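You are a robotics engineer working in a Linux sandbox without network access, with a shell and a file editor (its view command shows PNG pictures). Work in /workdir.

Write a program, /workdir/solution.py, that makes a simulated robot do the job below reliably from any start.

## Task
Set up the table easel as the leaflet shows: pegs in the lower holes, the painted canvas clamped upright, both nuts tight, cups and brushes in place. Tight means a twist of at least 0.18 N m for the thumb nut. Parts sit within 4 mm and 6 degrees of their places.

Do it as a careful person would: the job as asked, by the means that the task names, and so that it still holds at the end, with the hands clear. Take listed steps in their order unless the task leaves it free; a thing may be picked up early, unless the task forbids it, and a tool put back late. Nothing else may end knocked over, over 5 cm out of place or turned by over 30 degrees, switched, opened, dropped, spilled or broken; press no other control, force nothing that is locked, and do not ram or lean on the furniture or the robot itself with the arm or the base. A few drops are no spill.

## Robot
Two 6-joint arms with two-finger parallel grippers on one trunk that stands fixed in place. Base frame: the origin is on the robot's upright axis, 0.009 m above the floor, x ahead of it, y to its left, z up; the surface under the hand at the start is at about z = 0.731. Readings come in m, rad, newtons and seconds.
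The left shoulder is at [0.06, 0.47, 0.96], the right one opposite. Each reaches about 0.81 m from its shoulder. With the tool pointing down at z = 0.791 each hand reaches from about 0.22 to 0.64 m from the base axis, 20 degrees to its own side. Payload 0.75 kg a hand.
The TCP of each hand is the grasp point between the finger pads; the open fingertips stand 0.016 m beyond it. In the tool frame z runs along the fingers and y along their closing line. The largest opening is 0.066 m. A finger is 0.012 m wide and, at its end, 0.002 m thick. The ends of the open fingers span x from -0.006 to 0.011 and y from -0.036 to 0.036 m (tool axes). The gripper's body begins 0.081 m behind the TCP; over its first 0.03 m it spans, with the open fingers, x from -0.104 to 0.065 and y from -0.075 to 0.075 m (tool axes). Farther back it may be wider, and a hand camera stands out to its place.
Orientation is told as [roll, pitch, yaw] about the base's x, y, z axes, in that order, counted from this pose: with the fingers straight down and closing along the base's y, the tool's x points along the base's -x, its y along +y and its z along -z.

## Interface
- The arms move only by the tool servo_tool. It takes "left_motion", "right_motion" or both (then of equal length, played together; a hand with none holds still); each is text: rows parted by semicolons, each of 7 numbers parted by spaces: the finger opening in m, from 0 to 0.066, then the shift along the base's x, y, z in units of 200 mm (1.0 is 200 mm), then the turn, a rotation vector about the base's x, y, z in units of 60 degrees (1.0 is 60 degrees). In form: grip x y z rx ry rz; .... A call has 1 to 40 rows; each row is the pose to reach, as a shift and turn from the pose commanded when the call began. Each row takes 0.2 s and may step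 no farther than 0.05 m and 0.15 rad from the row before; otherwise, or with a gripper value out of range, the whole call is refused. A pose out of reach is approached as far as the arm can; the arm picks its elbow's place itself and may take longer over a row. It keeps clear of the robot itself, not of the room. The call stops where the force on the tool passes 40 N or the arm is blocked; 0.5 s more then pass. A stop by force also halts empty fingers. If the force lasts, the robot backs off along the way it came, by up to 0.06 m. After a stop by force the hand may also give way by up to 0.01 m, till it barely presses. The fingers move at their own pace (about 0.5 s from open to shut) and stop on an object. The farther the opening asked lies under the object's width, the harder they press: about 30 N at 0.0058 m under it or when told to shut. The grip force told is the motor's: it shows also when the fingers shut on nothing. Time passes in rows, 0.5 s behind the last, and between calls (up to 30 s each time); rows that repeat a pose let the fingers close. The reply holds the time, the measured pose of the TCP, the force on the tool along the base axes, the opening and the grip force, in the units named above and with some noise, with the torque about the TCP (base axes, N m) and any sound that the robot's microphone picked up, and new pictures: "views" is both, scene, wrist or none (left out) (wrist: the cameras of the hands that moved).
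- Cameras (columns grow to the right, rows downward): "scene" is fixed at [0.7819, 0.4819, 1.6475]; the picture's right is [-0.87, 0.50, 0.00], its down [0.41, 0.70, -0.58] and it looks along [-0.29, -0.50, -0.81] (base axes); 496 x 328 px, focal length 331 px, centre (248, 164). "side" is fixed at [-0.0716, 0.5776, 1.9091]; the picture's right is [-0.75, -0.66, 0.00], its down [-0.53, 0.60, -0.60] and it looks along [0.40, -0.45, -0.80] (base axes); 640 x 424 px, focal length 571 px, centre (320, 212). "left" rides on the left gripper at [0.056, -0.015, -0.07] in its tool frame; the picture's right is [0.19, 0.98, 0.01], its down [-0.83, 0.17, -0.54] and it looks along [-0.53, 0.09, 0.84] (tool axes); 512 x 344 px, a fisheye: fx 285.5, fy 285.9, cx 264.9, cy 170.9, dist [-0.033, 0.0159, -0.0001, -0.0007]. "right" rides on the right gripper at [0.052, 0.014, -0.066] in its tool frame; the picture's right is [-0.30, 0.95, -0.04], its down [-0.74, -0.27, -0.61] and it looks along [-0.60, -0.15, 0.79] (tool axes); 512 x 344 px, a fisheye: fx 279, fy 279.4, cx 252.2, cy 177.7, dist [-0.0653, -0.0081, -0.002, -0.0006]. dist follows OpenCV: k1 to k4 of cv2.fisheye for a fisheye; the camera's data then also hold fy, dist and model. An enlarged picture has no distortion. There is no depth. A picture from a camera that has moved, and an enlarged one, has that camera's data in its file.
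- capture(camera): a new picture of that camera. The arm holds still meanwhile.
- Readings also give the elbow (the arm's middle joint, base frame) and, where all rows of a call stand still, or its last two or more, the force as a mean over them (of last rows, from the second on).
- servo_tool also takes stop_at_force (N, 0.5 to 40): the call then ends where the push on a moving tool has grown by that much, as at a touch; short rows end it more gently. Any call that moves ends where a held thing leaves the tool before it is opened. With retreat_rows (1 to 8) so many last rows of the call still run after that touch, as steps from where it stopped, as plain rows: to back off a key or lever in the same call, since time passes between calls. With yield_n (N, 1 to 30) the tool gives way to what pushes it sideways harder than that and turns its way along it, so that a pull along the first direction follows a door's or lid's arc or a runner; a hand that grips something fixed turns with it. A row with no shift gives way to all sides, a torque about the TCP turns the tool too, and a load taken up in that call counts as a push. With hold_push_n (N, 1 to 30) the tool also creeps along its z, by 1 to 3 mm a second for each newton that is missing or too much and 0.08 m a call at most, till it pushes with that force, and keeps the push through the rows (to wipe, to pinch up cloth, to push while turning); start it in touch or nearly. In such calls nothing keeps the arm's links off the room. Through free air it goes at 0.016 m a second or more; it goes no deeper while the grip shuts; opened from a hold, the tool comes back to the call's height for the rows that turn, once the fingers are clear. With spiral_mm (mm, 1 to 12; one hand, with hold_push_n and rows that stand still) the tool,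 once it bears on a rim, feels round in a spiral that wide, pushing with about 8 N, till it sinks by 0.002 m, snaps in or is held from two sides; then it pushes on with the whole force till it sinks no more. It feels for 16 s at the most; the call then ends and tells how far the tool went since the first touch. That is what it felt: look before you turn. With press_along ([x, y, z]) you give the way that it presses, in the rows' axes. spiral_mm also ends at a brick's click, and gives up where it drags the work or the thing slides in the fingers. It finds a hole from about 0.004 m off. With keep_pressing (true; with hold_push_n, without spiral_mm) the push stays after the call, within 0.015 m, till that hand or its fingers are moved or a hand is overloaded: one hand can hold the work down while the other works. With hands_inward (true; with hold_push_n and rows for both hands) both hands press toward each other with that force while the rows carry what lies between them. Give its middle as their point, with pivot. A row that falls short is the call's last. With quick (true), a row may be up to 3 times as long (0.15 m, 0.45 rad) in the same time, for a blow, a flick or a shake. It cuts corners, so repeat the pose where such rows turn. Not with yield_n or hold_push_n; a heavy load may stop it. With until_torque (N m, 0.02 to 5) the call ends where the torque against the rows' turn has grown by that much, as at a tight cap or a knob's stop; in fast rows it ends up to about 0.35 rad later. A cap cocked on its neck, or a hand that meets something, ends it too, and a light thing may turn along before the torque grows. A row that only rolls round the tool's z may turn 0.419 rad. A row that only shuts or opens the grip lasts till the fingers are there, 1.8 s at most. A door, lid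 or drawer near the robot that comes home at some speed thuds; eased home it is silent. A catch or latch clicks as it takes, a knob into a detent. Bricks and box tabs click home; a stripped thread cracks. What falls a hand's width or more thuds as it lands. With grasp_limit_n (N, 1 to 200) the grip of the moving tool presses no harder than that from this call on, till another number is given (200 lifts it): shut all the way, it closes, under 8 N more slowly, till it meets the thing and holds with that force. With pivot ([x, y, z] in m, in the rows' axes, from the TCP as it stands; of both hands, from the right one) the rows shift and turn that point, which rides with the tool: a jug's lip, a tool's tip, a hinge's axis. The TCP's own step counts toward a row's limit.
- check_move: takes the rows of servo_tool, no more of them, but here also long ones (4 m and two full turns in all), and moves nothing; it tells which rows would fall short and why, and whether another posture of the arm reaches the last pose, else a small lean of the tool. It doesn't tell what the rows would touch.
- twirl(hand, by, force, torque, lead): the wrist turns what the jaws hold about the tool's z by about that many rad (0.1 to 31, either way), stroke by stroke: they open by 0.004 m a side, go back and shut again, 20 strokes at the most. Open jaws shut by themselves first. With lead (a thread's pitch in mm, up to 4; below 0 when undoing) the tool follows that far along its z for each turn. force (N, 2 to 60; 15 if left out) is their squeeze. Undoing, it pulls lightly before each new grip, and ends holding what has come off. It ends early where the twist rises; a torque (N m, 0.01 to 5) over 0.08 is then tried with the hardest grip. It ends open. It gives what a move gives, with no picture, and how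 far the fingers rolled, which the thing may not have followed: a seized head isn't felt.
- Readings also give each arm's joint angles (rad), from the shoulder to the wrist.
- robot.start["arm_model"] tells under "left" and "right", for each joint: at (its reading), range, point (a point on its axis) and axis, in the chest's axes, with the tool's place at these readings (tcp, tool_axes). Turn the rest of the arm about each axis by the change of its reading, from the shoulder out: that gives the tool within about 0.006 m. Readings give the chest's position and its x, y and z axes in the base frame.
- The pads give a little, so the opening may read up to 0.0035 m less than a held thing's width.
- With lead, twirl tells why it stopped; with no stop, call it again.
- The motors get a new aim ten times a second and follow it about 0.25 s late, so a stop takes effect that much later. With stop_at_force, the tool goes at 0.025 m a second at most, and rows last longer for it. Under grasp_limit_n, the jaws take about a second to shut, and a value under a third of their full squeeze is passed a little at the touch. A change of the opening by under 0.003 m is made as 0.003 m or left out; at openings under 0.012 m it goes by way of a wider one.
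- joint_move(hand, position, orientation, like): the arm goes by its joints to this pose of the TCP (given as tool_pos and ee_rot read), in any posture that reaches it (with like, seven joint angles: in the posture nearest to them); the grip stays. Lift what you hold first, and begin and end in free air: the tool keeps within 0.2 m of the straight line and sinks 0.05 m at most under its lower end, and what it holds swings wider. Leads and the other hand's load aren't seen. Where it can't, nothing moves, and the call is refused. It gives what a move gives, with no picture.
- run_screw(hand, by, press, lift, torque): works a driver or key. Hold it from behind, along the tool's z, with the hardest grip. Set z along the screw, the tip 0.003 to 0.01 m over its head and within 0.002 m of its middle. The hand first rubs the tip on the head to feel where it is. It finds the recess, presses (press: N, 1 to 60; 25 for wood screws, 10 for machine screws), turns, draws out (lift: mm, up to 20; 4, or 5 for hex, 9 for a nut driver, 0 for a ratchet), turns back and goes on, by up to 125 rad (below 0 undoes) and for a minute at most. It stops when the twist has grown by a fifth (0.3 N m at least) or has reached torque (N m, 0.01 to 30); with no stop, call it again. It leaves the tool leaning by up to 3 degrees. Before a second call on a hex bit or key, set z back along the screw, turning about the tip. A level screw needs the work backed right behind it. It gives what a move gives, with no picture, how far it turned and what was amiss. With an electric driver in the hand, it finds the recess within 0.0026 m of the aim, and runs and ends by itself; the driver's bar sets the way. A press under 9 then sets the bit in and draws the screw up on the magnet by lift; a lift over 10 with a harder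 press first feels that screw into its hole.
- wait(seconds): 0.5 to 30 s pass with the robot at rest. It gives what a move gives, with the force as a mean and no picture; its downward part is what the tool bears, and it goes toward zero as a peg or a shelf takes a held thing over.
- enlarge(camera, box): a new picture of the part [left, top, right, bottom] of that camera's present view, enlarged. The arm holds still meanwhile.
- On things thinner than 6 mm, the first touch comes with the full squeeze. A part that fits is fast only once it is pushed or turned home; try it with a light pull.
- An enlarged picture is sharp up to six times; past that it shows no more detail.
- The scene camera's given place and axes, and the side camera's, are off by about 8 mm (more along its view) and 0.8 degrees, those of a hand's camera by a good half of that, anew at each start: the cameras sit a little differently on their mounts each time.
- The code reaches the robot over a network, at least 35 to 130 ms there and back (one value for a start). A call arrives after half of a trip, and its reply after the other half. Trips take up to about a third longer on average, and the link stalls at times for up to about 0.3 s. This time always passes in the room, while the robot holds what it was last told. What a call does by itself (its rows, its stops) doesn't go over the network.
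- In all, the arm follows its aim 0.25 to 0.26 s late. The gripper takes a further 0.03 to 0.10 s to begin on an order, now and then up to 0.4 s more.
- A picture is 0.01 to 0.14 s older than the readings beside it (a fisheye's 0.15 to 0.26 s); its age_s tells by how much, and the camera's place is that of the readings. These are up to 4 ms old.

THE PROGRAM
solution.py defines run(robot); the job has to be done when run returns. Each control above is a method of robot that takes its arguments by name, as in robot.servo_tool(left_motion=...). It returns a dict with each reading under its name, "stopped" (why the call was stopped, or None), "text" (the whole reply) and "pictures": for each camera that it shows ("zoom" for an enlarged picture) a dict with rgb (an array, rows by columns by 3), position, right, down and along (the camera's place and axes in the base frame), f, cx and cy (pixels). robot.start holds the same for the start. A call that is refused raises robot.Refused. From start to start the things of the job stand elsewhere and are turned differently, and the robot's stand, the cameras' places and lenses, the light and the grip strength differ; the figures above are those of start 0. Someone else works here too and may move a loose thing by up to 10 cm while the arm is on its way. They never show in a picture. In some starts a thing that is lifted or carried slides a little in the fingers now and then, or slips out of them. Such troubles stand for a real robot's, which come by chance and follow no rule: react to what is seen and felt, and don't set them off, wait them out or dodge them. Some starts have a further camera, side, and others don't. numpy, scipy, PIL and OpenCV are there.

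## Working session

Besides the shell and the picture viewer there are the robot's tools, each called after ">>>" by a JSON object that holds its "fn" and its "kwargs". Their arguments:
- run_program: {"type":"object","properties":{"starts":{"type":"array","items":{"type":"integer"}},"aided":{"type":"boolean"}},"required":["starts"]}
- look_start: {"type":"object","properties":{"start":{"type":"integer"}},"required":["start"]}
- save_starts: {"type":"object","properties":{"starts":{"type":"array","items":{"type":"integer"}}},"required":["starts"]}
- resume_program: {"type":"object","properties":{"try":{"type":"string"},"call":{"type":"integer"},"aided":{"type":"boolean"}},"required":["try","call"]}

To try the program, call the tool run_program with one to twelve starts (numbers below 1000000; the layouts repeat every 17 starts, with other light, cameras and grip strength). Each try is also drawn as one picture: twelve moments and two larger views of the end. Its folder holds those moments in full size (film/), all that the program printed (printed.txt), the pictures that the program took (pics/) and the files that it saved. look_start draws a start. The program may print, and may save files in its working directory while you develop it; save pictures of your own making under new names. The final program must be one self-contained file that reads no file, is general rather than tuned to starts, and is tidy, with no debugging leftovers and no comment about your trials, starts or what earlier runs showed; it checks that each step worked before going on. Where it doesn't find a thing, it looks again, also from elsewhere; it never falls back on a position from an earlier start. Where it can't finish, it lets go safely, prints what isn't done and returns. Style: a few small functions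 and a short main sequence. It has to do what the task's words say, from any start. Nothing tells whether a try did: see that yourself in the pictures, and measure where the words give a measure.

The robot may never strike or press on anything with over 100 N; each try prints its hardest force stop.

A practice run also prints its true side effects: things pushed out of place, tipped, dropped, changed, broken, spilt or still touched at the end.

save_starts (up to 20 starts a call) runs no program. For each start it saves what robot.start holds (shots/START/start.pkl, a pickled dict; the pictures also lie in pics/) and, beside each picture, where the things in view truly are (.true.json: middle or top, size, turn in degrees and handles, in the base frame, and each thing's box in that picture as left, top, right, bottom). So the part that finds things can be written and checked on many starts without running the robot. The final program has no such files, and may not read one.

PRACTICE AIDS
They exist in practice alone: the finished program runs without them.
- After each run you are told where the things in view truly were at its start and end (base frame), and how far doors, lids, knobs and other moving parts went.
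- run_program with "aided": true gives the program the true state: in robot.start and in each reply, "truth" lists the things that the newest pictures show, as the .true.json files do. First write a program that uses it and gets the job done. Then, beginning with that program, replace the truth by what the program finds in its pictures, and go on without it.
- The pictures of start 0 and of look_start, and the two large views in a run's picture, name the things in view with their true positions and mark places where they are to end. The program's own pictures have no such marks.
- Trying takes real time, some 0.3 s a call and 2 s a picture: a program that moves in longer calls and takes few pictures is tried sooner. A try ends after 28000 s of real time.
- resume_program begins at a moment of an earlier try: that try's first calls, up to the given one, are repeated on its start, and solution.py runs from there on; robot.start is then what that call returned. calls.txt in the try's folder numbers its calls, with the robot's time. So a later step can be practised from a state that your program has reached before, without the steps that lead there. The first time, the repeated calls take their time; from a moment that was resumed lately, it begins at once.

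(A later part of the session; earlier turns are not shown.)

View /workdir/tmp/m.png

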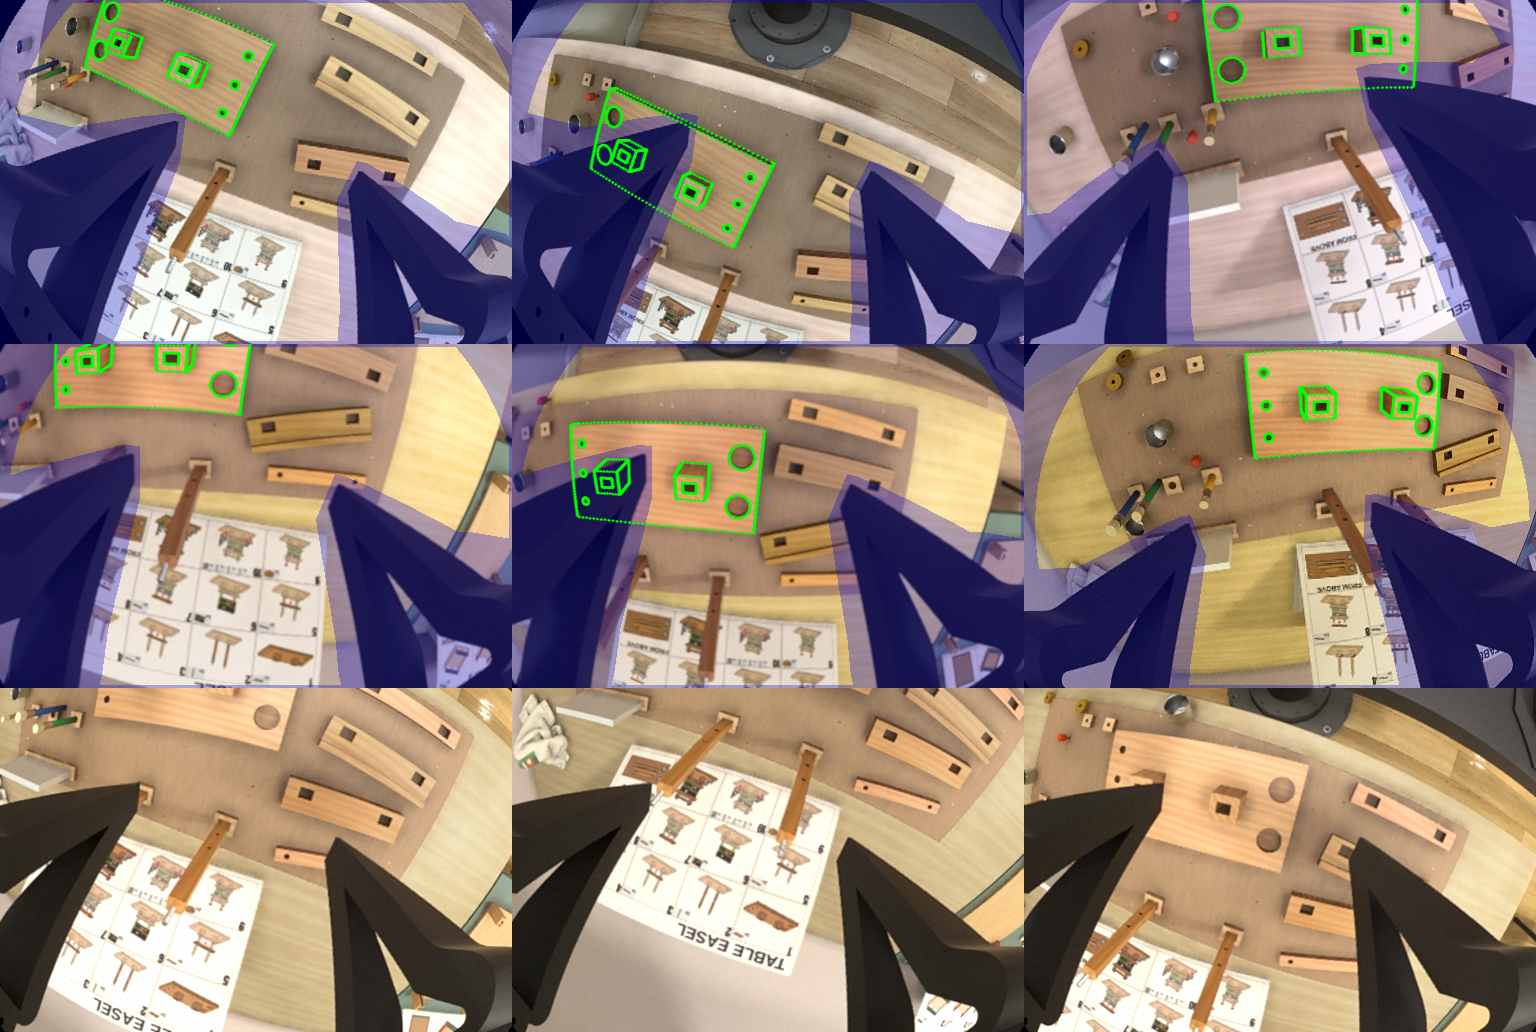

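```bash
cd /workdir && ls -la . src tools tmp | head -120 && wc -l src/*
```

```text
.:
total 100
drwxr-xr-x  9 agent agent  4096 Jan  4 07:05 .
drwxr-xr-x 22 root  root   4096 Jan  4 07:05 ..
drwxr-xr-x  2 agent agent  4096 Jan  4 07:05 pics
drwxr-xr-x 32 agent agent  4096 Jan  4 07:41 runs
drwxr-xr-x 19 agent agent  4096 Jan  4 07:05 shots
-rw-r--r--  1 agent agent 65364 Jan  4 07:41 solution.py
drwxr-xr-x  2 agent agent  4096 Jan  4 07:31 src
drwxr-xr-x  3 agent agent  4096 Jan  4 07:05 start0
drwxr-xr-x  2 agent agent  4096 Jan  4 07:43 tmp
drwxr-xr-x  2 agent agent  4096 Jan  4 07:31 tools

src:
total 88
drwxr-xr-x 2 agent agent  4096 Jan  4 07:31 .
drwxr-xr-x 9 agent agent  4096 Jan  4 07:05 ..
-rw-r--r-- 1 agent agent  9174 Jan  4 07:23 a_geometry.py
-rw-r--r-- 1 agent agent  3868 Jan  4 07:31 b_parts.py
-rw-r--r-- 1 agent agent  8984 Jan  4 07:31 c_arm.py
-rw-r--r-- 1 agent agent 10082 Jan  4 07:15 d_vision.py
-rw-r--r-- 1 agent agent  6720 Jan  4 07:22 e_plan.py
-rw-r--r-- 1 agent agent  8771 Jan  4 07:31 ee_grips.py
-rw-r--r-- 1 agent agent 11143 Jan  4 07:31 f_bench.py
-rw-r--r-- 1 agent agent  5148 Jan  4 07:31 h_skills.py

tmp:
total 19576
drwxr-xr-x 2 agent agent    4096 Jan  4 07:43 .
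drwxr-xr-x 9 agent agent    4096 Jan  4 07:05 ..
-rw-r--r-- 1 agent agent    3229 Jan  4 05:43 base.pkl
-rw-r--r-- 1 agent agent     776 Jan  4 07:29 c1.py
-rw-r--r-- 1 agent agent    2653 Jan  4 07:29 c2.py
-rw-r--r-- 1 agent agent    1056 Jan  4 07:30 c3.py
-rw-r--r-- 1 agent agent     849 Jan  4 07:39 c4.py
-rw-r--r-- 1 agent agent     578 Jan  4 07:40 c5.py
-rw-r--r-- 1 agent agent     638 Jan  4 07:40 c6.py
-rw-r--r-- 1 agent agent    1249 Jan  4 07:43 c7.py
-rw-r--r-- 1 agent agent     874 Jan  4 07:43 c8.py
-rw-r--r-- 1 agent agent  124204 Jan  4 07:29 cal.pkl
-rw-r--r-- 1 agent agent  616163 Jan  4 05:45 cams.pkl
-rw-r--r-- 1 agent agent    2373 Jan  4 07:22 e1.py
-rw-r--r-- 1 agent agent     850 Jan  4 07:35 e2.py
-rw-r--r-- 1 agent agent     967 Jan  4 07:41 e3.py
-rw-r--r-- 1 agent agent     655 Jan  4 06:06 f1.py
-rw-r--r-- 1 agent agent     677 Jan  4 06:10 f2.py
-rw-r--r-- 1 agent agent    1158 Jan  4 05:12 g1.py
-rw-r--r-- 1 agent agent    1481 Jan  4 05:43 g2.py
-rw-r--r-- 1 agent agent     881 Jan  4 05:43 g3.py
-rw-r--r-- 1 agent agent    2361 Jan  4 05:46 g4.py
-rw-r--r-- 1 agent agent 4743152 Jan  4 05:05 leaf.png
-rw-r--r-- 1 agent agent 4600874 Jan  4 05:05 leafA.png
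-rw-r--r-- 1 agent agent 4743152 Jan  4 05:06 leafB.png
-rw-r--r-- 1 agent agent 2397744 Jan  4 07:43 m.png
-rw-r--r-- 1 agent agent 2675146 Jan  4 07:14 m2.png
-rw-r--r-- 1 agent agent    3312 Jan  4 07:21 o1.txt
-rw-r--r-- 1 agent agent    2990 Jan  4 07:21 o2.txt
-rw-r--r-- 1 agent agent    2693 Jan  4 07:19 p1.py
-rw-r--r-- 1 agent agent    4353 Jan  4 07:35 state.py
-rw-r--r-- 1 agent agent     521 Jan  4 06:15 t1.py
-rw-r--r-- 1 agent agent     392 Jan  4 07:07 t2.py
-rw-r--r-- 1 agent agent     325 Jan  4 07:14 t3.py
-rw-r--r-- 1 agent agent    1231 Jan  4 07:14 t4.py
-rw-r--r-- 1 agent agent    4307 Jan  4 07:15 t5.py
-rw-r--r-- 1 agent agent     335 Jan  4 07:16 t6.py

tools:
total 80
drwxr-xr-x 2 agent agent 4096 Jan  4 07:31 .
drwxr-xr-x 9 agent agent 4096 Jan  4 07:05 ..
-rw-r--r-- 1 agent agent 2279 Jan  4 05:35 arm0.py
-rw-r--r-- 1 agent agent  384 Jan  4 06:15 build.py
-rw-r--r-- 1 agent agent 5522 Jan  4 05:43 calib_geo.py
-rw-r--r-- 1 agent agent  505 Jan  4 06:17 dev_common.py
-rw-r--r-- 1 agent agent 4036 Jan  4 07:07 dev_measure.py
-rw-r--r-- 1 agent agent 3453 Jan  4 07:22 dev_setup.py
-rw-r--r-- 1 agent agent 1827 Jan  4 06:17 dev_survey.py
-rw-r--r-- 1 agent agent 2543 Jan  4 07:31 dev_trace.py
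-rw-r--r-- 1 agent agent  237 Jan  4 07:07 embed.py
-rw-r--r-- 1 agent agent 1319 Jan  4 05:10 geo0.py
-rw-r--r-- 1 agent agent 1526 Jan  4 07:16 lib.py
-rw-r--r-- 1 agent agent 1814 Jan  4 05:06 lib0.py
-rw-r--r-- 1 agent agent  868 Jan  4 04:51 mont.py
-rw-r--r-- 1 agent agent  592 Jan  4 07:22 resume.py
-rw-r--r-- 1 agent agent  672 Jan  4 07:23 stack.py
-rw-r--r-- 1 agent agent  618 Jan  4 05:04 stitch.py
-rw-r--r-- 1 agent agent  930 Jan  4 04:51 truths.py
  226 src/a_geometry.py
   86 src/b_parts.py
  200 src/c_arm.py
  181 src/d_vision.py
  148 src/e_plan.py
  178 src/ee_grips.py
  208 src/f_bench.py
  137 src/h_skills.py
 1364 total
```

```bash
cd /workdir && cat src/a_geometry.py src/b_parts.py
```

```text
import time

import cv2
import numpy as np
from scipy.optimize import least_squares
from scipy.spatial.distance import cdist
from scipy.spatial.transform import Rotation

MM = 0.001
DEG = np.pi / 180
X, Y, Z = np.eye(3)


# ---------------------------------------------------------------- poses

def turn(vector):
    """Rotation matrix of a rotation vector."""
    return cv2.Rodrigues(np.asarray(vector, float))[0]


def turn_of(matrix):
    """Rotation vector of a rotation matrix."""
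    return Rotation.from_matrix(matrix[:3, :3]).as_rotvec()


def pose(place=(0, 0, 0), axes=None):
    result = np.eye(4)
    result[:3, 3] = place
    if axes is not None:
        result[:3, :3] = axes
    return result


def flat_pose(x, y, z, yaw=0.0):
    return pose((x, y, z), turn(Z * yaw))


def inverse(p):
    return pose(-p[:3, :3].T @ p[:3, 3], p[:3, :3].T)


def carry(p, points):
    """Points given in the frame p, told in the frame that p is given in."""
    return np.asarray(points, float) @ p[:3, :3].T + p[:3, 3]


def shifted(p, shift):
    return pose(p[:3, 3] + shift, p[:3, :3])


def nudged(p, twist, about=None):
    """p turned by twist[3:] about a point (its origin if none), then shifted by twist[:3]."""
    about = p[:3, 3] if about is None else about
    r = turn(twist[3:])
    return pose(r @ (p[:3, 3] - about) + about + twist[:3], r @ p[:3, :3])


def twist_to(start, end):
    return np.r_[end[:3, 3] - start[:3, 3], turn_of(end[:3, :3] @ start[:3, :3].T)]


def yaw_of(p):
    return np.arctan2(p[1, 0], p[0, 0])


def norm(v):
    return np.linalg.norm(v, axis=-1)


def unit(v):
    v = np.asarray(v, float)
    return v / (norm(v)[..., None] + 1e-12)


def wrapped(angle, period=2 * np.pi):
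    return (angle + period / 2) % period - period / 2


# ---------------------------------------------------------------- shapes

class Shape:
    """A part as a camera sees it (points on its edges) and as boxes that fill it. Built in mm."""

    def __init__(self):
        self.rows = np.zeros((0, 16))   # point, tangent, two face normals, radius, dark side
        self.boxes = []                 # middle, half sizes, half sizes of what is surely filled

    def edge(self, a, b, face, other=None, dark=(0, 0, 0), radius=0.0, gap=3.0):
        a, b = np.array(a, float), np.array(b, float)
        count = max(1, int(round(norm(b - a) / gap)))
        points = a + (b - a) * ((np.arange(count) + 0.5) / count)[:, None]
        rest = np.r_[unit(b - a), face, face if other is None else other, radius * MM, dark]
        self.rows = np.vstack([self.rows, np.c_[points * MM, np.tile(rest, (count, 1))]])
        return self

    def solid(self, low, high, filled=1):
        low, high = np.array([low, high], float) * MM
        self.boxes.append((pose((low + high) / 2), (high - low) / 2, (high - low) / 2 * filled))
        return self

    def join(self, other, at):
        rows = other.rows.copy()
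        rows[:, :3] = carry(at, rows[:, :3])
        for column in (3, 6, 9, 13):
            rows[:, column:column + 3] = rows[:, column:column + 3] @ at[:3, :3].T
        self.rows = np.vstack([self.rows, rows])
        self.boxes += [(at @ middle, half, core) for middle, half, core in other.boxes]
        return self

    def prism(self, section, x0, x1, gap=4.0):
        """Edges of a bar along x whose section runs counter-clockwise in (y, z)."""
        corners = np.c_[np.zeros(len(section)), section]
        ahead = np.roll(corners, -1, 0)
        faces = np.cross(unit(ahead - corners), X)
        for a, b, face, before in zip(corners, ahead, faces, np.roll(faces, 1, 0)):
            self.edge(a + X * x0, a + X * x1, face, before, gap=gap * 1.5)
            self.edge(a + X * x0, b + X * x0, face, -X, gap=gap / 2)
            self.edge(a + X * x1, b + X * x1, face, X, gap=gap / 2)
        return self

    def block(self, low, high, gap=4.0):
        (x0, y0, z0), (x1, y1, z1) = low, high
        return self.prism([(y0, z0), (y1, z0), (y1, z1), (y0, z1)], x0, x1, gap).solid(low, high)

    def slot(self, x, y, z, length, width, dark=True):
        """A rectangle in a level face: the rim of a hole, unless it isn't dark inside."""
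        corners = np.array([(-1, -1, 0), (1, -1, 0), (1, 1, 0), (-1, 1, 0)]) * (length / 2, width / 2, 0)
        for a, b in zip(corners, np.roll(corners, -1, 0)):
            self.edge(a + (x, y, z), b + (x, y, z), Z, dark=-unit(a + b) * dark, gap=1.5)
        return self

    def ring(self, centre, radius, face=Z, wall=False, dark=False, count=20):
        """A circle in a face: the rim of a hole, or with wall that of a cylinder's end."""
        u = unit(np.cross(face, (0.3, 0.5, 0.8)))
        v = np.cross(face, u)
        for angle in np.arange(count) * 2 * np.pi / count:
            out = u * np.cos(angle) + v * np.sin(angle)
            point, tangent = np.array(centre) + out * radius, np.cross(face, out) * 0.1
            self.edge(point - tangent, point + tangent, face, out if wall else face, -out * dark)
        return self

    def rod(self, z0, z1, radius, gap=2.0):
        """A cylinder along z, with both its flanks."""
        for side in (radius, -radius):
            self.edge((0, 0, z0 + 1.5), (0, 0, z1 - 1.5), Z, radius=side, gap=gap)
        return self.solid((-radius, -radius, z0), (radius, radius, z1), (0.7, 0.7, 1))

    def outline(self, eye):
        """Edge points that face an eye (in the part's frame): point, tangent, dark side."""
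        point, tangent, face, other, radius, dark = np.split(self.rows, [3, 6, 9, 12, 13], 1)
        sight = unit(eye - point)
        point = point + radius * unit(np.cross(tangent, sight))
        less, more = np.sort([(face * sight).sum(1), (other * sight).sum(1)], 0)
        keep = ((less > 0.15) | (less * more < 0) | (radius[:, 0] != 0)) & (norm(np.cross(tangent, sight)) > 0.2)
        return point[keep], tangent[keep], dark[keep]

    def hides(self, eye, points, grow=-0.3 * MM):
        """Which points (in the part's frame) lie behind the part, seen from the eye."""
        hidden = np.zeros(len(points), bool)
        for middle, _, half in self.boxes:
            start = carry(inverse(middle), eye)
            sight = (points - eye) @ middle[:3, :3] + 1e-12
            a, b = (-half - grow - start) / sight, (half + grow - start) / sight
            enter, leave = np.minimum(a, b).max(1), np.maximum(a, b).min(1)
            hidden |= (enter < leave) & (enter < 1) & (leave > 0)
        return hidden


# ---------------------------------------------------------------- pictures

class View:
    """A picture, its lens and the pose of its camera."""

    def __init__(self, picture):
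        self.rgb = np.ascontiguousarray(picture["rgb"])
        u, _, v = np.linalg.svd(np.array([picture["right"], picture["down"], picture["along"]]).T)
        self.pose = pose(picture["position"], u @ v)
        self.focus = np.array([picture["f"], picture.get("fy", picture["f"])])
        self.centre = np.array([picture["cx"], picture["cy"]]) - 0.5
        self.dist = np.array(picture["dist"]) if picture.get("model") == "fisheye" else None
        self.size = np.array(self.rgb.shape[1::-1])
        self.tone = self.rgb.astype(np.float32)
        self.free = np.ones(self.rgb.shape[:2], np.uint8)
        self.blurs = {}

    def bend(self, angle):
        return angle * (1 + np.polyval(np.r_[self.dist[::-1], 0], angle ** 2))

    def pixels(self, points):
        local = (np.asarray(points) - self.pose[:3, 3]) @ self.pose[:3, :3]
        if self.dist is None:
            flat = local[..., :2] / np.maximum(local[..., 2:], 1e-6)
        else:
            off = norm(local[..., :2]) + 1e-12
            angle = np.arctan2(off, local[..., 2])
            flat = local[..., :2] * (np.where(angle < 1.2, self.bend(angle), 9) / off)[..., None]
        return flat * self.focus + self.centre

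    def rays(self, pixels):
        flat = (np.asarray(pixels, float) - self.centre) / self.focus
        off = norm(flat) + 1e-12
        if self.dist is None:
            angle = np.arctan(off)
        else:
            table = np.linspace(0, 1.3, 600)
            angle = np.interp(off, self.bend(table), table)
        local = np.concatenate([flat * (np.sin(angle) / off)[..., None], np.cos(angle)[..., None]], -1)
        return local @ self.pose[:3, :3].T

    def blurred(self, sigma):
        sigma = round(max(sigma, 0.7), 1)
        if sigma not in self.blurs:
            self.blurs[sigma] = cv2.GaussianBlur(self.tone, (0, 0), sigma)
        return self.blurs[sigma]

    def shows(self, pixels):
        return sample(self.free, pixels, cv2.INTER_NEAREST, cv2.BORDER_CONSTANT) > 0


def sample(image, pixels, how=cv2.INTER_LINEAR, border=cv2.BORDER_REPLICATE):
    """The image's values at an array of (column, row) places."""
    flat = np.clip(pixels, -1e4, 1e4).reshape(-1, 2).astype(np.float32)
    count = len(flat)
    grid = np.resize(flat, (count // 1024 + 1, 1024, 2)) if count else np.zeros((1, 1, 2), np.float32)
    values = cv2.remap(image, grid, None, how, borderMode=border)
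    return values.reshape((-1,) + image.shape[2:])[:count].reshape(pixels.shape[:-1] + image.shape[2:])


# ---------------------------------------------------------------- the kit (mm)
# A part's frame: x along the easel toward its brush end, y toward its back, z up from the part's foot.

FEET, PLATE, SOCKET_FLOOR, SOCKET_HEIGHT = 1.3, 20.2, 2, 38
SOCKETS = [pose(np.array([x, -5.6, PLATE]) * MM, turn(-X * 10 * DEG)) for x in (-60, 60)]
CUP_PLACES = [(-122, -35), (-122, 35)]
BRUSH_PLACES = {"yellow brush": (126, -46), "green brush": (126, 0), "blue brush": (126, 46)}
PEG_HOLES, SHOULDER, STUD_TIP = (59, 99), 214, 235


def base_shape():
    shape = Shape().block((-148, -75, 0), (148, 75, PLATE), gap=5)
    socket = Shape().prism([(-16.8, -3), (16.8, 3), (16.8, SOCKET_HEIGHT), (-16.8, SOCKET_HEIGHT)], -18.85, 18.85, 3)
    socket.solid((-18.85, -16.8, 0), (18.85, 16.8, SOCKET_HEIGHT)).slot(0, 0, SOCKET_HEIGHT, 18.2, 14.1)
    for place in SOCKETS:
        shape.join(socket, place)
    for place in CUP_PLACES:
        shape.ring((*place, PLATE), 17.0, dark=True, count=40)
    for place in BRUSH_PLACES.values():
        shape.ring((*place, PLATE), 5.9, dark=True)
    return shape


def upright_shape():
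    shape = Shape().block((-8.9, -6.9, 0), (8.9, 6.9, 206), 3).rod(SHOULDER, STUD_TIP, 3, gap=1.5)
    shape.solid((-6.6, -4.5, 206), (6.6, 4.5, SHOULDER))
    shape.slot(0, 0, SHOULDER, 13.2, 9, dark=False).ring((0, 0, STUD_TIP), 2, wall=True, count=10)
    for height in PEG_HOLES:
        for side in (1, -1):
            shape.ring((0, 6.9 * side, height), 2.9, Y * side, dark=True)
    return shape


def rail_shape(section, solids, holes_at, top):
    shape = Shape().prism(section, -87.8, 87.8, 3)
    for y0, y1, z0, z1 in solids:
        shape.solid((-87.8, y0, z0), (87.8, y1, z1))
    return shape.slot(-60, holes_at, top, 19.6, 15.6).slot(60, holes_at, top, 19.6, 15.6)


def head_rail_shape():
    shape = Shape().block((-77.9, -10.9, 0), (77.9, 10.9, 11.9), 3)
    return shape.ring((-60, 0, 11.9), 4.45, dark=True).ring((60, 0, 11.9), 4.45, dark=True)


def peg_shape():
    shape = Shape().rod(0, 16, 3, gap=1).rod(16, 34, 7, gap=1)
    return shape.ring((0, 0, 0), 2.5, -Z, True, count=10).ring((0, 0, 16), 7, -Z, True).ring((0, 0, 34), 5.5, Z, True)


def nut_shape():
    corners = [(13.5 * np.cos(angle), 13.5 * np.sin(angle)) for angle in np.arange(12) * 30 * DEG]
    shape = Shape().join(Shape().prism(corners, 4, 15, 4), pose(axes=turn(-Y * 90 * DEG)))
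    return shape.ring((0, 0, 15), 3.3, dark=True).solid((-13.3, -13.3, 0), (13.3, 13.3, 15), (0.7, 0.7, 1))


def cup_shape():
    shape = Shape().rod(0, 38, 16.8).ring((0, 0, 0.7), 16.3, -Z, True, count=40)
    return shape.ring((0, 0, 38), 17.4, Z, True, count=40)


def brush_shape(height, radius):
    shape = Shape().rod(0, height - 36, 6).rod(height - 29, height - 13, radius).ring((0, 0, 0.5), 5.5, -Z, True)
    shape.ring((0, 0, height - 36), 6, -Z, True).ring((0, 0, height), radius + 0.6, Z, True)
    return shape.solid((-radius, -radius, height - 36), (radius, radius, height), (0.7, 0.7, 1))


BASE = base_shape()
SHAPES = {
    "upright": upright_shape(),
    "cross rail": rail_shape([(-14, 0), (14, 0), (14, 13.9), (-14, 13.9)], [(-14, 14, 0, 13.9)], 0, 13.9),
    "ledge": rail_shape([(-24, 0), (24, 0), (24, 13.9), (-14, 13.9), (-14, 20.8), (-24, 20.8)],
                        [(-24, 24, 0, 13.9), (-24, -14, 0, 20.8)], 10, 13.9),
    "clamp": rail_shape([(-22.4, 0), (-16.4, 0), (-16.4, 6), (16.5, 6), (16.5, 0), (22.4, 0), (22.4, 19.9), (-22.4, 19.9)],
                        [(-22.4, 22.4, 6, 19.9), (-22.4, -16.4, 0, 8), (16.5, 22.4, 0, 8)], 6.5, 19.9),
    "head rail": head_rail_shape(),
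    "peg": peg_shape(),
    "canvas": Shape().block((-74.8, -6, 0), (74.8, 6, 100), 3),
    "nut": nut_shape(),
    "cup": cup_shape(),
    "yellow brush": brush_shape(101, 5),
    "green brush": brush_shape(111, 6.5),
    "blue brush": brush_shape(121, 8),
}
```

```bash
cd /workdir && cat src/c_arm.py
```

```text
# ---------------------------------------------------------------- arms

TOOL_DOWN = np.diag([-1.0, 1.0, -1.0])
UPPER_ARM, FOREARM, HAND = np.array([0.0596, 0.0, 0.3]), 0.3, 0.1997
LOWEST = np.array([-2.6, -1.6, 0.4, -2.95, 0.22, -2.97])
HIGHEST = np.array([2.6, 1.17, 2.9, 2.95, 2.1, 2.97])
WIDE_OPEN = 0.066
FREE_SIGHT = turn(-Y * 17 * DEG)        # the middle of what a hand camera sees past its fingers


def hinge(axis, angles, place=(0, 0, 0)):
    """Poses at one place, turned about the y (1) or z (2) axis by each of the angles."""
    poses = np.tile(pose(place), np.shape(angles) + (1, 1))
    a, b = (axis + 1) % 3, (axis + 2) % 3
    poses[..., a, a] = poses[..., b, b] = np.cos(angles)
    poses[..., b, a] = np.sin(angles)
    poses[..., a, b] = -np.sin(angles)
    return poses


def links(joints, shoulder):
    """Poses of the forearm, the wrist's two links and the tool."""
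    q = np.moveaxis(np.asarray(joints), -1, 0)
    forearm = hinge(2, q[0], shoulder) @ hinge(1, q[1]) @ hinge(1, q[2], UPPER_ARM)
    fork = forearm @ hinge(2, q[3], Z * FOREARM)
    wrist = fork @ hinge(1, q[4])
    return forearm, fork, wrist, wrist @ hinge(2, q[5], Z * HAND)


def joints_for(tools, shoulder):
    """Joints that give these tool poses, with the elbow up and the wrist bent forward."""
    wrist = tools[..., :3, 3] - HAND * tools[..., :3, 2] - shoulder
    upper, crank = norm(UPPER_ARM), np.arctan2(UPPER_ARM[0], UPPER_ARM[2])
    bend = np.arccos(np.clip((norm(wrist) ** 2 - upper ** 2 - FOREARM ** 2) / (2 * upper * FOREARM), -1, 1))
    waist = np.arctan2(wrist[..., 1], wrist[..., 0])
    lean = (np.arctan2(norm(wrist[..., :2]), wrist[..., 2]) - crank
            - np.arctan2(FOREARM * np.sin(bend), upper + FOREARM * np.cos(bend)))
    rest = hinge(1, -lean - bend - crank) @ hinge(2, -waist) @ tools
    return np.stack([waist, lean, bend + crank, np.arctan2(rest[..., 1, 2], rest[..., 0, 2]),
                     np.arccos(np.clip(rest[..., 2, 2], -1, 1)),
                     np.arctan2(rest[..., 2, 1], -rest[..., 2, 0])], -1)


def leeway(joints):
    """How far (rad) the joint nearest to a limit is from it."""
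    return np.minimum(joints - LOWEST, HIGHEST - joints).min(-1)


def lag(joints, way):
    """How far each motor's aim lies from its joint while it moves that way: sag and friction."""
    elbow = 0.3 * np.sin(joints[1]) + 0.06 * np.cos(joints[1])
    reach = elbow + 0.3 * np.sin(joints[1] + joints[2])
    sag = np.array([0, -0.003 - 0.032 * reach, -0.007, 0, -0.002, 0])
    friction = np.array([0.003, 0.002 + 0.023 * reach, 0.007, 0.003, 0.003, 0.003])
    return sag + way * friction


class Arm:
    """One arm. Its joints and poses are the true ones: the readings, corrected by calibrate()."""

    def __init__(self, robot, name, reply):
        self.robot, self.name, self.reply = robot, name, reply
        self.side = 1 if name == "left" else -1
        self.told_shoulder = np.add(robot.start["chest position"], robot.start["arm_model"][name]["point"][1])
        self.lens = View(robot.start["pictures"][name])
        self.told_mount = inverse(self.told_tool()) @ self.lens.pose
        self.correct(np.zeros(15))
        self.way = np.zeros(6)
        self.aim = self.told_joints() + lag(self.joints, 0)
        self.opening = WIDE_OPEN

    def correct(self, errors):
        """Take over the offsets of the joints (6), the shoulder (3) and the camera (6)."""
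        self.offsets = errors[:6]
        self.shoulder = self.told_shoulder + errors[6:9]
        self.mount = nudged(self.told_mount, errors[9:])

    def reading(self, what):
        return np.array(self.reply[f"{self.name}_{what}"])

    def told_tool(self):
        return pose(self.reading("tool_pos"), Rotation.from_euler("xyz", self.reading("ee_rot")).as_matrix() @ TOOL_DOWN)

    def told_joints(self):
        return joints_for(self.told_tool(), self.told_shoulder)

    @property
    def joints(self):
        return self.told_joints() + self.offsets

    @property
    def pose(self):
        return self.tool_at(self.joints)

    def tool_at(self, joints):
        return links(joints, self.shoulder)[-1]

    def camera_for(self, told_joints):
        return self.tool_at(told_joints + self.offsets) @ self.mount

    def solve(self, tools):
        return joints_for(np.asarray(tools), self.shoulder)

    def send(self, aims, **options):
        """Play motor aims as rows. Tells whether they ran to their end."""
        tools = links(np.array([self.aim, *aims]), self.told_shoulder)[-1]
        rows = [np.r_[self.opening, twist_to(tools[0], tool) / np.repeat([0.2, np.pi / 3], 3)] for tool in tools[1:]]
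        text = "; ".join(" ".join(f"{value:.6f}" for value in row) for row in rows)
        self.reply.update(self.robot.servo_tool(**{f"{self.name}_motion": text}, **options))
        if self.reply["stopped"]:
            self.aim = self.told_joints()
            return False
        self.aim = aims[-1]
        return True

    def relax(self):
        """Stop pressing on whatever the hand touches."""
        self.way = np.zeros(6)
        self.send(self.in_rows(self.aim, [self.told_joints() + lag(self.joints, 0)], 0.02))

    def aims_along(self, path):
        """Motor aims that lead the joints along a path in spite of sag and friction."""
        held, aim, aims = self.joints, self.aim, []
        for joints in path:
            moves = abs(joints - held) > 0.0012
            self.way = np.where(moves, np.sign(joints - held), self.way)
            aim = np.where(moves, joints - self.offsets + lag(joints, self.way), aim)
            held = np.where(moves, joints, held)
            aims.append(aim)
        return aims

    def in_rows(self, start, goals, step):
        """Joint values from start through the goals, no farther apart than step (m) at the tool."""
        rows = []
        for goal in goals:
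            tools = self.tool_at(np.linspace(start, goal, 21))
            shift = norm(np.diff(tools[:, :3, 3], axis=0)).max()
            swing = np.sqrt((np.diff(tools[:, :3, :3], axis=0) ** 2).sum((1, 2)).max() / 2)
            count = int(20 * max(shift / step, swing / min(3.2 * step + 0.04, 0.145))) + 1
            rows += list(np.linspace(start, goal, count + 1)[1:])
            start = goal
        return rows

    def follow(self, path, step=0.04, **options):
        """Move through a list of joint values."""
        aims = self.aims_along(self.in_rows(self.joints, path, step))
        aims = self.in_rows(self.aim, aims, 0.049)
        return all(self.send(aims[first:first + 20], **options) for first in range(0, len(aims), 20))

    def travel(self, path, step=0.04):
        """Move through free air, and learn from where the joints come to rest where the aims lie."""
        before = self.joints if len(path) == 1 else path[-2]
        done = self.follow(path, step)
        if done:
            moved = abs(path[-1] - before) > 0.02
            self.aim = self.aim + moved * (self.joints - path[-1])
        return done

    def line(self, goal, step=0.01):
        """Joint values along a straight way from the tool's present pose."""
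        start = self.pose
        twist = twist_to(start, goal)
        count = int(max(norm(twist[:3]), 0.2 * norm(twist[3:])) / step) + 1
        return self.solve([nudged(start, twist * (k + 1) / count) for k in range(count)])

    def slide(self, goal, step=0.01):
        return self.follow(self.line(goal), step)

    def settle(self, goal, tip=(0, 0, 0), within=0.0007, tries=6):
        """Trim the aims until a point of the tool is where the goal has it."""
        for _ in range(tries):
            miss = norm(carry(goal, tip) - carry(self.pose, tip))
            if miss < within and norm(twist_to(self.pose, goal)[3:]) < 0.02:
                return True
            error = self.solve(goal) - self.joints
            moves = abs(error) > 0.0015
            way = np.where(moves, np.sign(error), self.way)
            slack = lag(self.joints, way) - lag(self.joints, self.way)
            self.way = way
            self.send(self.in_rows(self.aim, [self.aim + moves * error + 0.7 * slack], 0.04))
        return False

    def grip(self, opening, **options):
        self.opening = opening
        self.send([self.aim] * 2, **options)

    def picture(self, box=None):
        """A picture from the hand camera, or an enlarged part of one, with the camera's true pose."""
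        self.reply.update(self.robot.wait(seconds=0.5))
        if box is None:
            view = View(self.robot.capture(camera=self.name)["pictures"][self.name])
        else:
            view = View(self.robot.enlarge(camera=self.name, box=[int(v) for v in box])["pictures"]["zoom"])
        view.arm, view.opening = self, float(self.reading("width"))
        view.told_joints = joints_for(view.pose @ inverse(self.told_mount), self.told_shoulder)
        view.pose = self.camera_for(view.told_joints)
        mask_fingers(view, self.mount)
        return view
```

```bash
cd /workdir && cat src/d_vision.py
```

```text
# ---------------------------------------------------------------- seeing

FINGER_SECTIONS = [(16, -6.5, 9.5, 0, 1.5), (-26, -22, 21, 2.5, 20), (-36, -27, 30, 3.5, 24), (-48, -28, 29, 4.5, 26),
                   (-66, -22, 22, 6, 27)]       # z, least and greatest x, least and greatest y from the pad


def mask_fingers(view, mount):
    """Mark the hand's own fingers and the picture's dark rim as showing nothing."""
    tool = view.pose @ inverse(mount)
    for side in (1, -1):
        rings = [np.array([(x, side * (y + view.opening / 2 / MM), z + 1.5) for x in (x0 - 1.5, x1 + 1.5) for y in (y0 - 1.5, y1 + 1.5)])
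                 for z, x0, x1, y0, y1 in FINGER_SECTIONS]
        for near, far in zip(rings, rings[1:]):
            pixels = view.pixels(carry(tool, np.linspace(near, far, 6).reshape(-1, 3) * MM))
            cv2.fillConvexPoly(view.free, cv2.convexHull(np.clip(pixels, -3e4, 3e4).astype(np.int32)), 0)
    view.free[:3] = view.free[-3:] = view.free[:, :3] = view.free[:, -3:] = 0
    if view.dist is not None:
        off = norm(np.dstack(np.meshgrid(*map(np.arange, view.size))) - view.centre)
        view.free[off > 0.88 * view.focus[0]] = 0


def seen_edges(view, shape, at, covers=()):
    """The shape's edge points that a view shows, in the shape's frame: point, tangent, dark side."""
    eye = view.pose[:3, 3]
    point, tangent, dark = shape.outline(carry(inverse(at), eye))
    world = carry(at, point)
    keep = view.shows(view.pixels(world))
    for cover, where, grow in [(shape, at, -0.3 * MM), *((s, p, 1.5 * MM) for s, p in covers)]:
        keep[keep] = ~cover.hides(carry(inverse(where), eye), carry(inverse(where), world[keep]), grow)
    return point[keep], tangent[keep], dark[keep]


def match_edges(view, shape, at, reach, covers):
    """For each edge point the nearest strong edge across it: point, pixel, normal, weight, px per m."""
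    point, tangent, dark = seen_edges(view, shape, at, covers)
    pixel = view.pixels(carry(at, point))
    along = unit(view.pixels(carry(at, point + tangent * 1e-4)) - pixel)
    normal = along[:, ::-1] * (-1, 1)
    darker = np.sign(((view.pixels(carry(at, point + dark * 1e-4)) - pixel) * normal).sum(1))
    scale = view.focus[0] / np.median(norm(carry(at, point) - view.pose[:3, 3])) if len(point) else 1.0
    span = max(reach * scale, 3.0)
    step = span / 10
    across = np.arange(-11, 12) * step
    line = pixel[:, None] + across[:, None] * normal[:, None]
    image = view.blurred(0.7 * step)
    tones = sum(sample(image, line + k * max(1.5, step) * along[:, None]) for k in (-1, 0, 1)) / 3
    slope = (tones[:, 2:] - tones[:, :-2]) / (2 * min(step, 1)) / (tones.mean((1, 2), keepdims=True) + 12)
    strength = norm(slope) * np.where(darker[:, None] * slope.sum(2) > 0, 0.1, 1)
    peak = np.zeros(strength.shape, bool)
    peak[:, 1:-1] = (strength[:, 1:-1] >= strength[:, :-2]) & (strength[:, 1:-1] >= strength[:, 2:])
    best = np.clip((np.sqrt(strength) * peak * np.exp(-(across[1:-1] / span) ** 2)).argmax(1), 1, 19)
    each = np.arange(len(best))
    before, top, after = strength[each, best - 1], strength[each, best], strength[each, best + 1]
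    offset = across[best + 1] + step * np.clip((before - after) / (2 * (before - 2 * top + after) - 1e-9), -1, 1)
    weight = np.minimum(top / 0.05, 1) ** 2 * peak[each, best]
    return point, pixel + offset[:, None] * normal, normal, weight, scale


class Fit:
    """A shape's pose fitted to the edges in some views, and how well they bear it out.

    spread gives how far it may lie from the guess (3 shifts, 3 turns) in the axes of frame."""

    def __init__(self, views, shape, guess, spread, frame=None, covers=(), reach=8 * MM):
        frame = guess if frame is None else frame
        in_frame = inverse(frame) @ guess
        prior = np.diag(1 / np.array(spread, float) ** 2)
        twist = np.zeros(6)
        self.pose = guess
        for span in reach * np.array([1, 1, 0.6, 0.4, 0.25, 0.15, 0.1]):
            matches = [match_edges(view, shape, self.pose, span, covers) for view in views]
            for _ in range(3):
                parts = [self.errors(view, match, frame, span) for view, match in zip(views, matches)]
                miss, slope, weight, close = map(np.concatenate, zip(*parts))
                self.knowledge = slope.T @ (slope * weight[:, None])
                twist -= np.linalg.solve(self.knowledge + prior, slope.T @ (weight * miss) + prior @ twist)
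                self.pose = frame @ nudged(np.eye(4), twist) @ in_frame
        self.count = len(close)
        self.support = close.sum() / (self.count + 8)
        self.doubt = np.sqrt(np.diag(np.linalg.inv(self.knowledge + prior)))

    def errors(self, view, match, frame, span):
        point, pixel, normal, weight, scale = match
        world = carry(self.pose, point)
        here = view.pixels(world)
        miss = ((here - pixel) * normal).sum(1)
        slope = np.stack([((view.pixels(world + axis * 1e-5) - here) * normal).sum(1) for axis in frame[:3, :3].T], 1) / 1e-5
        slope = np.c_[slope, np.cross(carry(inverse(frame), world), slope)]
        noise = max(0.3 * span * scale, 0.5)
        close = (abs(miss) < max(0.8, 0.4 * MM * scale)) * np.minimum(3 * weight, 1)
        return miss, slope, weight / (1 + (miss / noise) ** 2) ** 2 / (3 * noise) ** 2, close


class Grid:
    """A level raster over the table on which the evidence of several views is gathered."""

    def __init__(self, low, high, step):
        self.step = step
        self.places = np.stack(np.meshgrid(*(np.arange(a, b, step) for a, b in zip(low, high)), indexing="ij"), -1)

    def at(self, height):
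        return np.dstack([self.places, np.full(self.places.shape[:2], height)])

    def edge_field(self, views, height):
        """Level edges at a height, as complex numbers: twice their normal's angle and their strength."""
        total, count = 0, 0
        points = self.at(height)
        for view in views:
            pixels = view.pixels(points)
            shown = cv2.erode(view.shows(pixels).astype(np.uint8), np.ones((3, 3)))
            if not shown.any():
                continue
            scale = view.focus[0] / np.median(norm(points[shown > 0] - view.pose[:3, 3]))
            flat = cv2.GaussianBlur(sample(view.blurred(0.5 * self.step * scale), pixels), (0, 0), 0.7)
            slope = (cv2.Sobel(flat, -1, 0, 1) + 1j * cv2.Sobel(flat, -1, 1, 0)) / (8 * flat.mean(2, keepdims=True) + 100)
            square = (slope ** 2).sum(2)
            total = total + shown * square / (abs(square) + 0.05 ** 2)
            count = count + shown
        return total / (count + 0.3) + np.zeros(points.shape[:2])

    def match(self, field, shape, level, yaws):
        """For each place the best agreement of the shape's edges at a level with a field, and its yaw."""
        rows = shape.rows[(abs(shape.rows[:, 2] - level) < 1.5 * MM) & (abs(shape.rows[:, 5]) < 0.1)]
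        point, normal = rows[:, 0] + 1j * rows[:, 1], (rows[:, 4] - 1j * rows[:, 3]) ** 2
        half = int(abs(point).max() / self.step) + 2
        scores = []
        for yaw in yaws:
            cell = point * np.exp(1j * yaw) / self.step
            kernel = np.zeros((2 * half + 1,) * 2, complex)
            np.add.at(kernel, (np.round(cell.real).astype(int) + half, np.round(cell.imag).astype(int) + half),
                      normal * np.exp(2j * yaw) / len(point))
            scores.append(sum(cv2.filter2D(np.float32(part(field)), -1, np.float32(part(kernel)), borderType=0)
                              for part in (np.real, np.imag)))
        return np.max(scores, 0), np.array(yaws)[np.argmax(scores, 0)]

    def peaks(self, scores, count, apart):
        """The cells of the highest scores that lie apart."""
        scores, found = scores.copy(), []
        for _ in range(count):
            found.append(np.unravel_index(scores.argmax(), scores.shape))
            scores[norm(self.places - self.places[found[-1]]) < apart] = -9
        return found


def search_base(view, middle, span, yaws):
    """The best fit of the base in one view, whose camera need not be calibrated yet."""
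    grid = Grid(middle[:2] - span - 0.17, middle[:2] + span + 0.17, 3.5 * MM)
    near = abs(grid.places - middle[:2]).max(2) < span
    guesses = []
    for floor in middle[2] + np.array([-0.024, -0.012, 0, 0.012, 0.024]):
        scores, best_yaws = grid.match(grid.edge_field([view], floor + PLATE * MM), BASE, PLATE * MM, yaws)
        cell = grid.peaks(scores * near, 1, 0)[0]
        guesses.append((scores[cell], flat_pose(*grid.places[cell], floor, best_yaws[cell])))
    guesses = [guess for _, guess in sorted(guesses, key=lambda g: -g[0])[:2]]
    if np.ptp(yaws) > np.pi:
        guesses += [guess @ flat_pose(0, 0, 0, np.pi) for guess in guesses]
    fits = [Fit([view], BASE, guess, [0.02] * 3 + [0.06] * 3, reach=9 * MM) for guess in guesses]
    fits = [Fit([view], BASE, fit.pose, [0.02] * 3 + [0.06] * 3, reach=5 * MM) for fit in fits]
    return max(fits, key=lambda fit: fit.support)


def calibrate(arms, sightings, base):
    """Fit both arms' errors and the base's pose to (view, base seen from its camera, knowledge)."""
    expected = np.r_[[0.02] * 3, [0.035] * 3, [0.008] * 3, [0.004] * 3, [0.008] * 3]
    scatter = np.diag(np.repeat([0.15 * MM, 0.0008], 3) ** 2)
    weights = [np.linalg.cholesky(np.linalg.inv(np.linalg.inv(knowledge + np.eye(6)) + scatter)).T
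               for _, _, knowledge in sightings]

    def misses(values):
        for arm, errors in zip(arms, values[6:].reshape(2, 15)):
            arm.correct(errors * expected)
        where = nudged(base, values[:6] * 0.01)
        seen = [weight @ twist_to(np.eye(4), inverse(where) @ view.arm.camera_for(view.told_joints) @ from_camera)
                for (view, from_camera, _), weight in zip(sightings, weights)]
        return np.r_[np.ravel(seen), values[6:], where[:2, 2] / 0.002]

    values = least_squares(misses, np.zeros(36), loss="soft_l1", f_scale=2.0).x
    misses(values)
    return nudged(base, values[:6] * 0.01)
```

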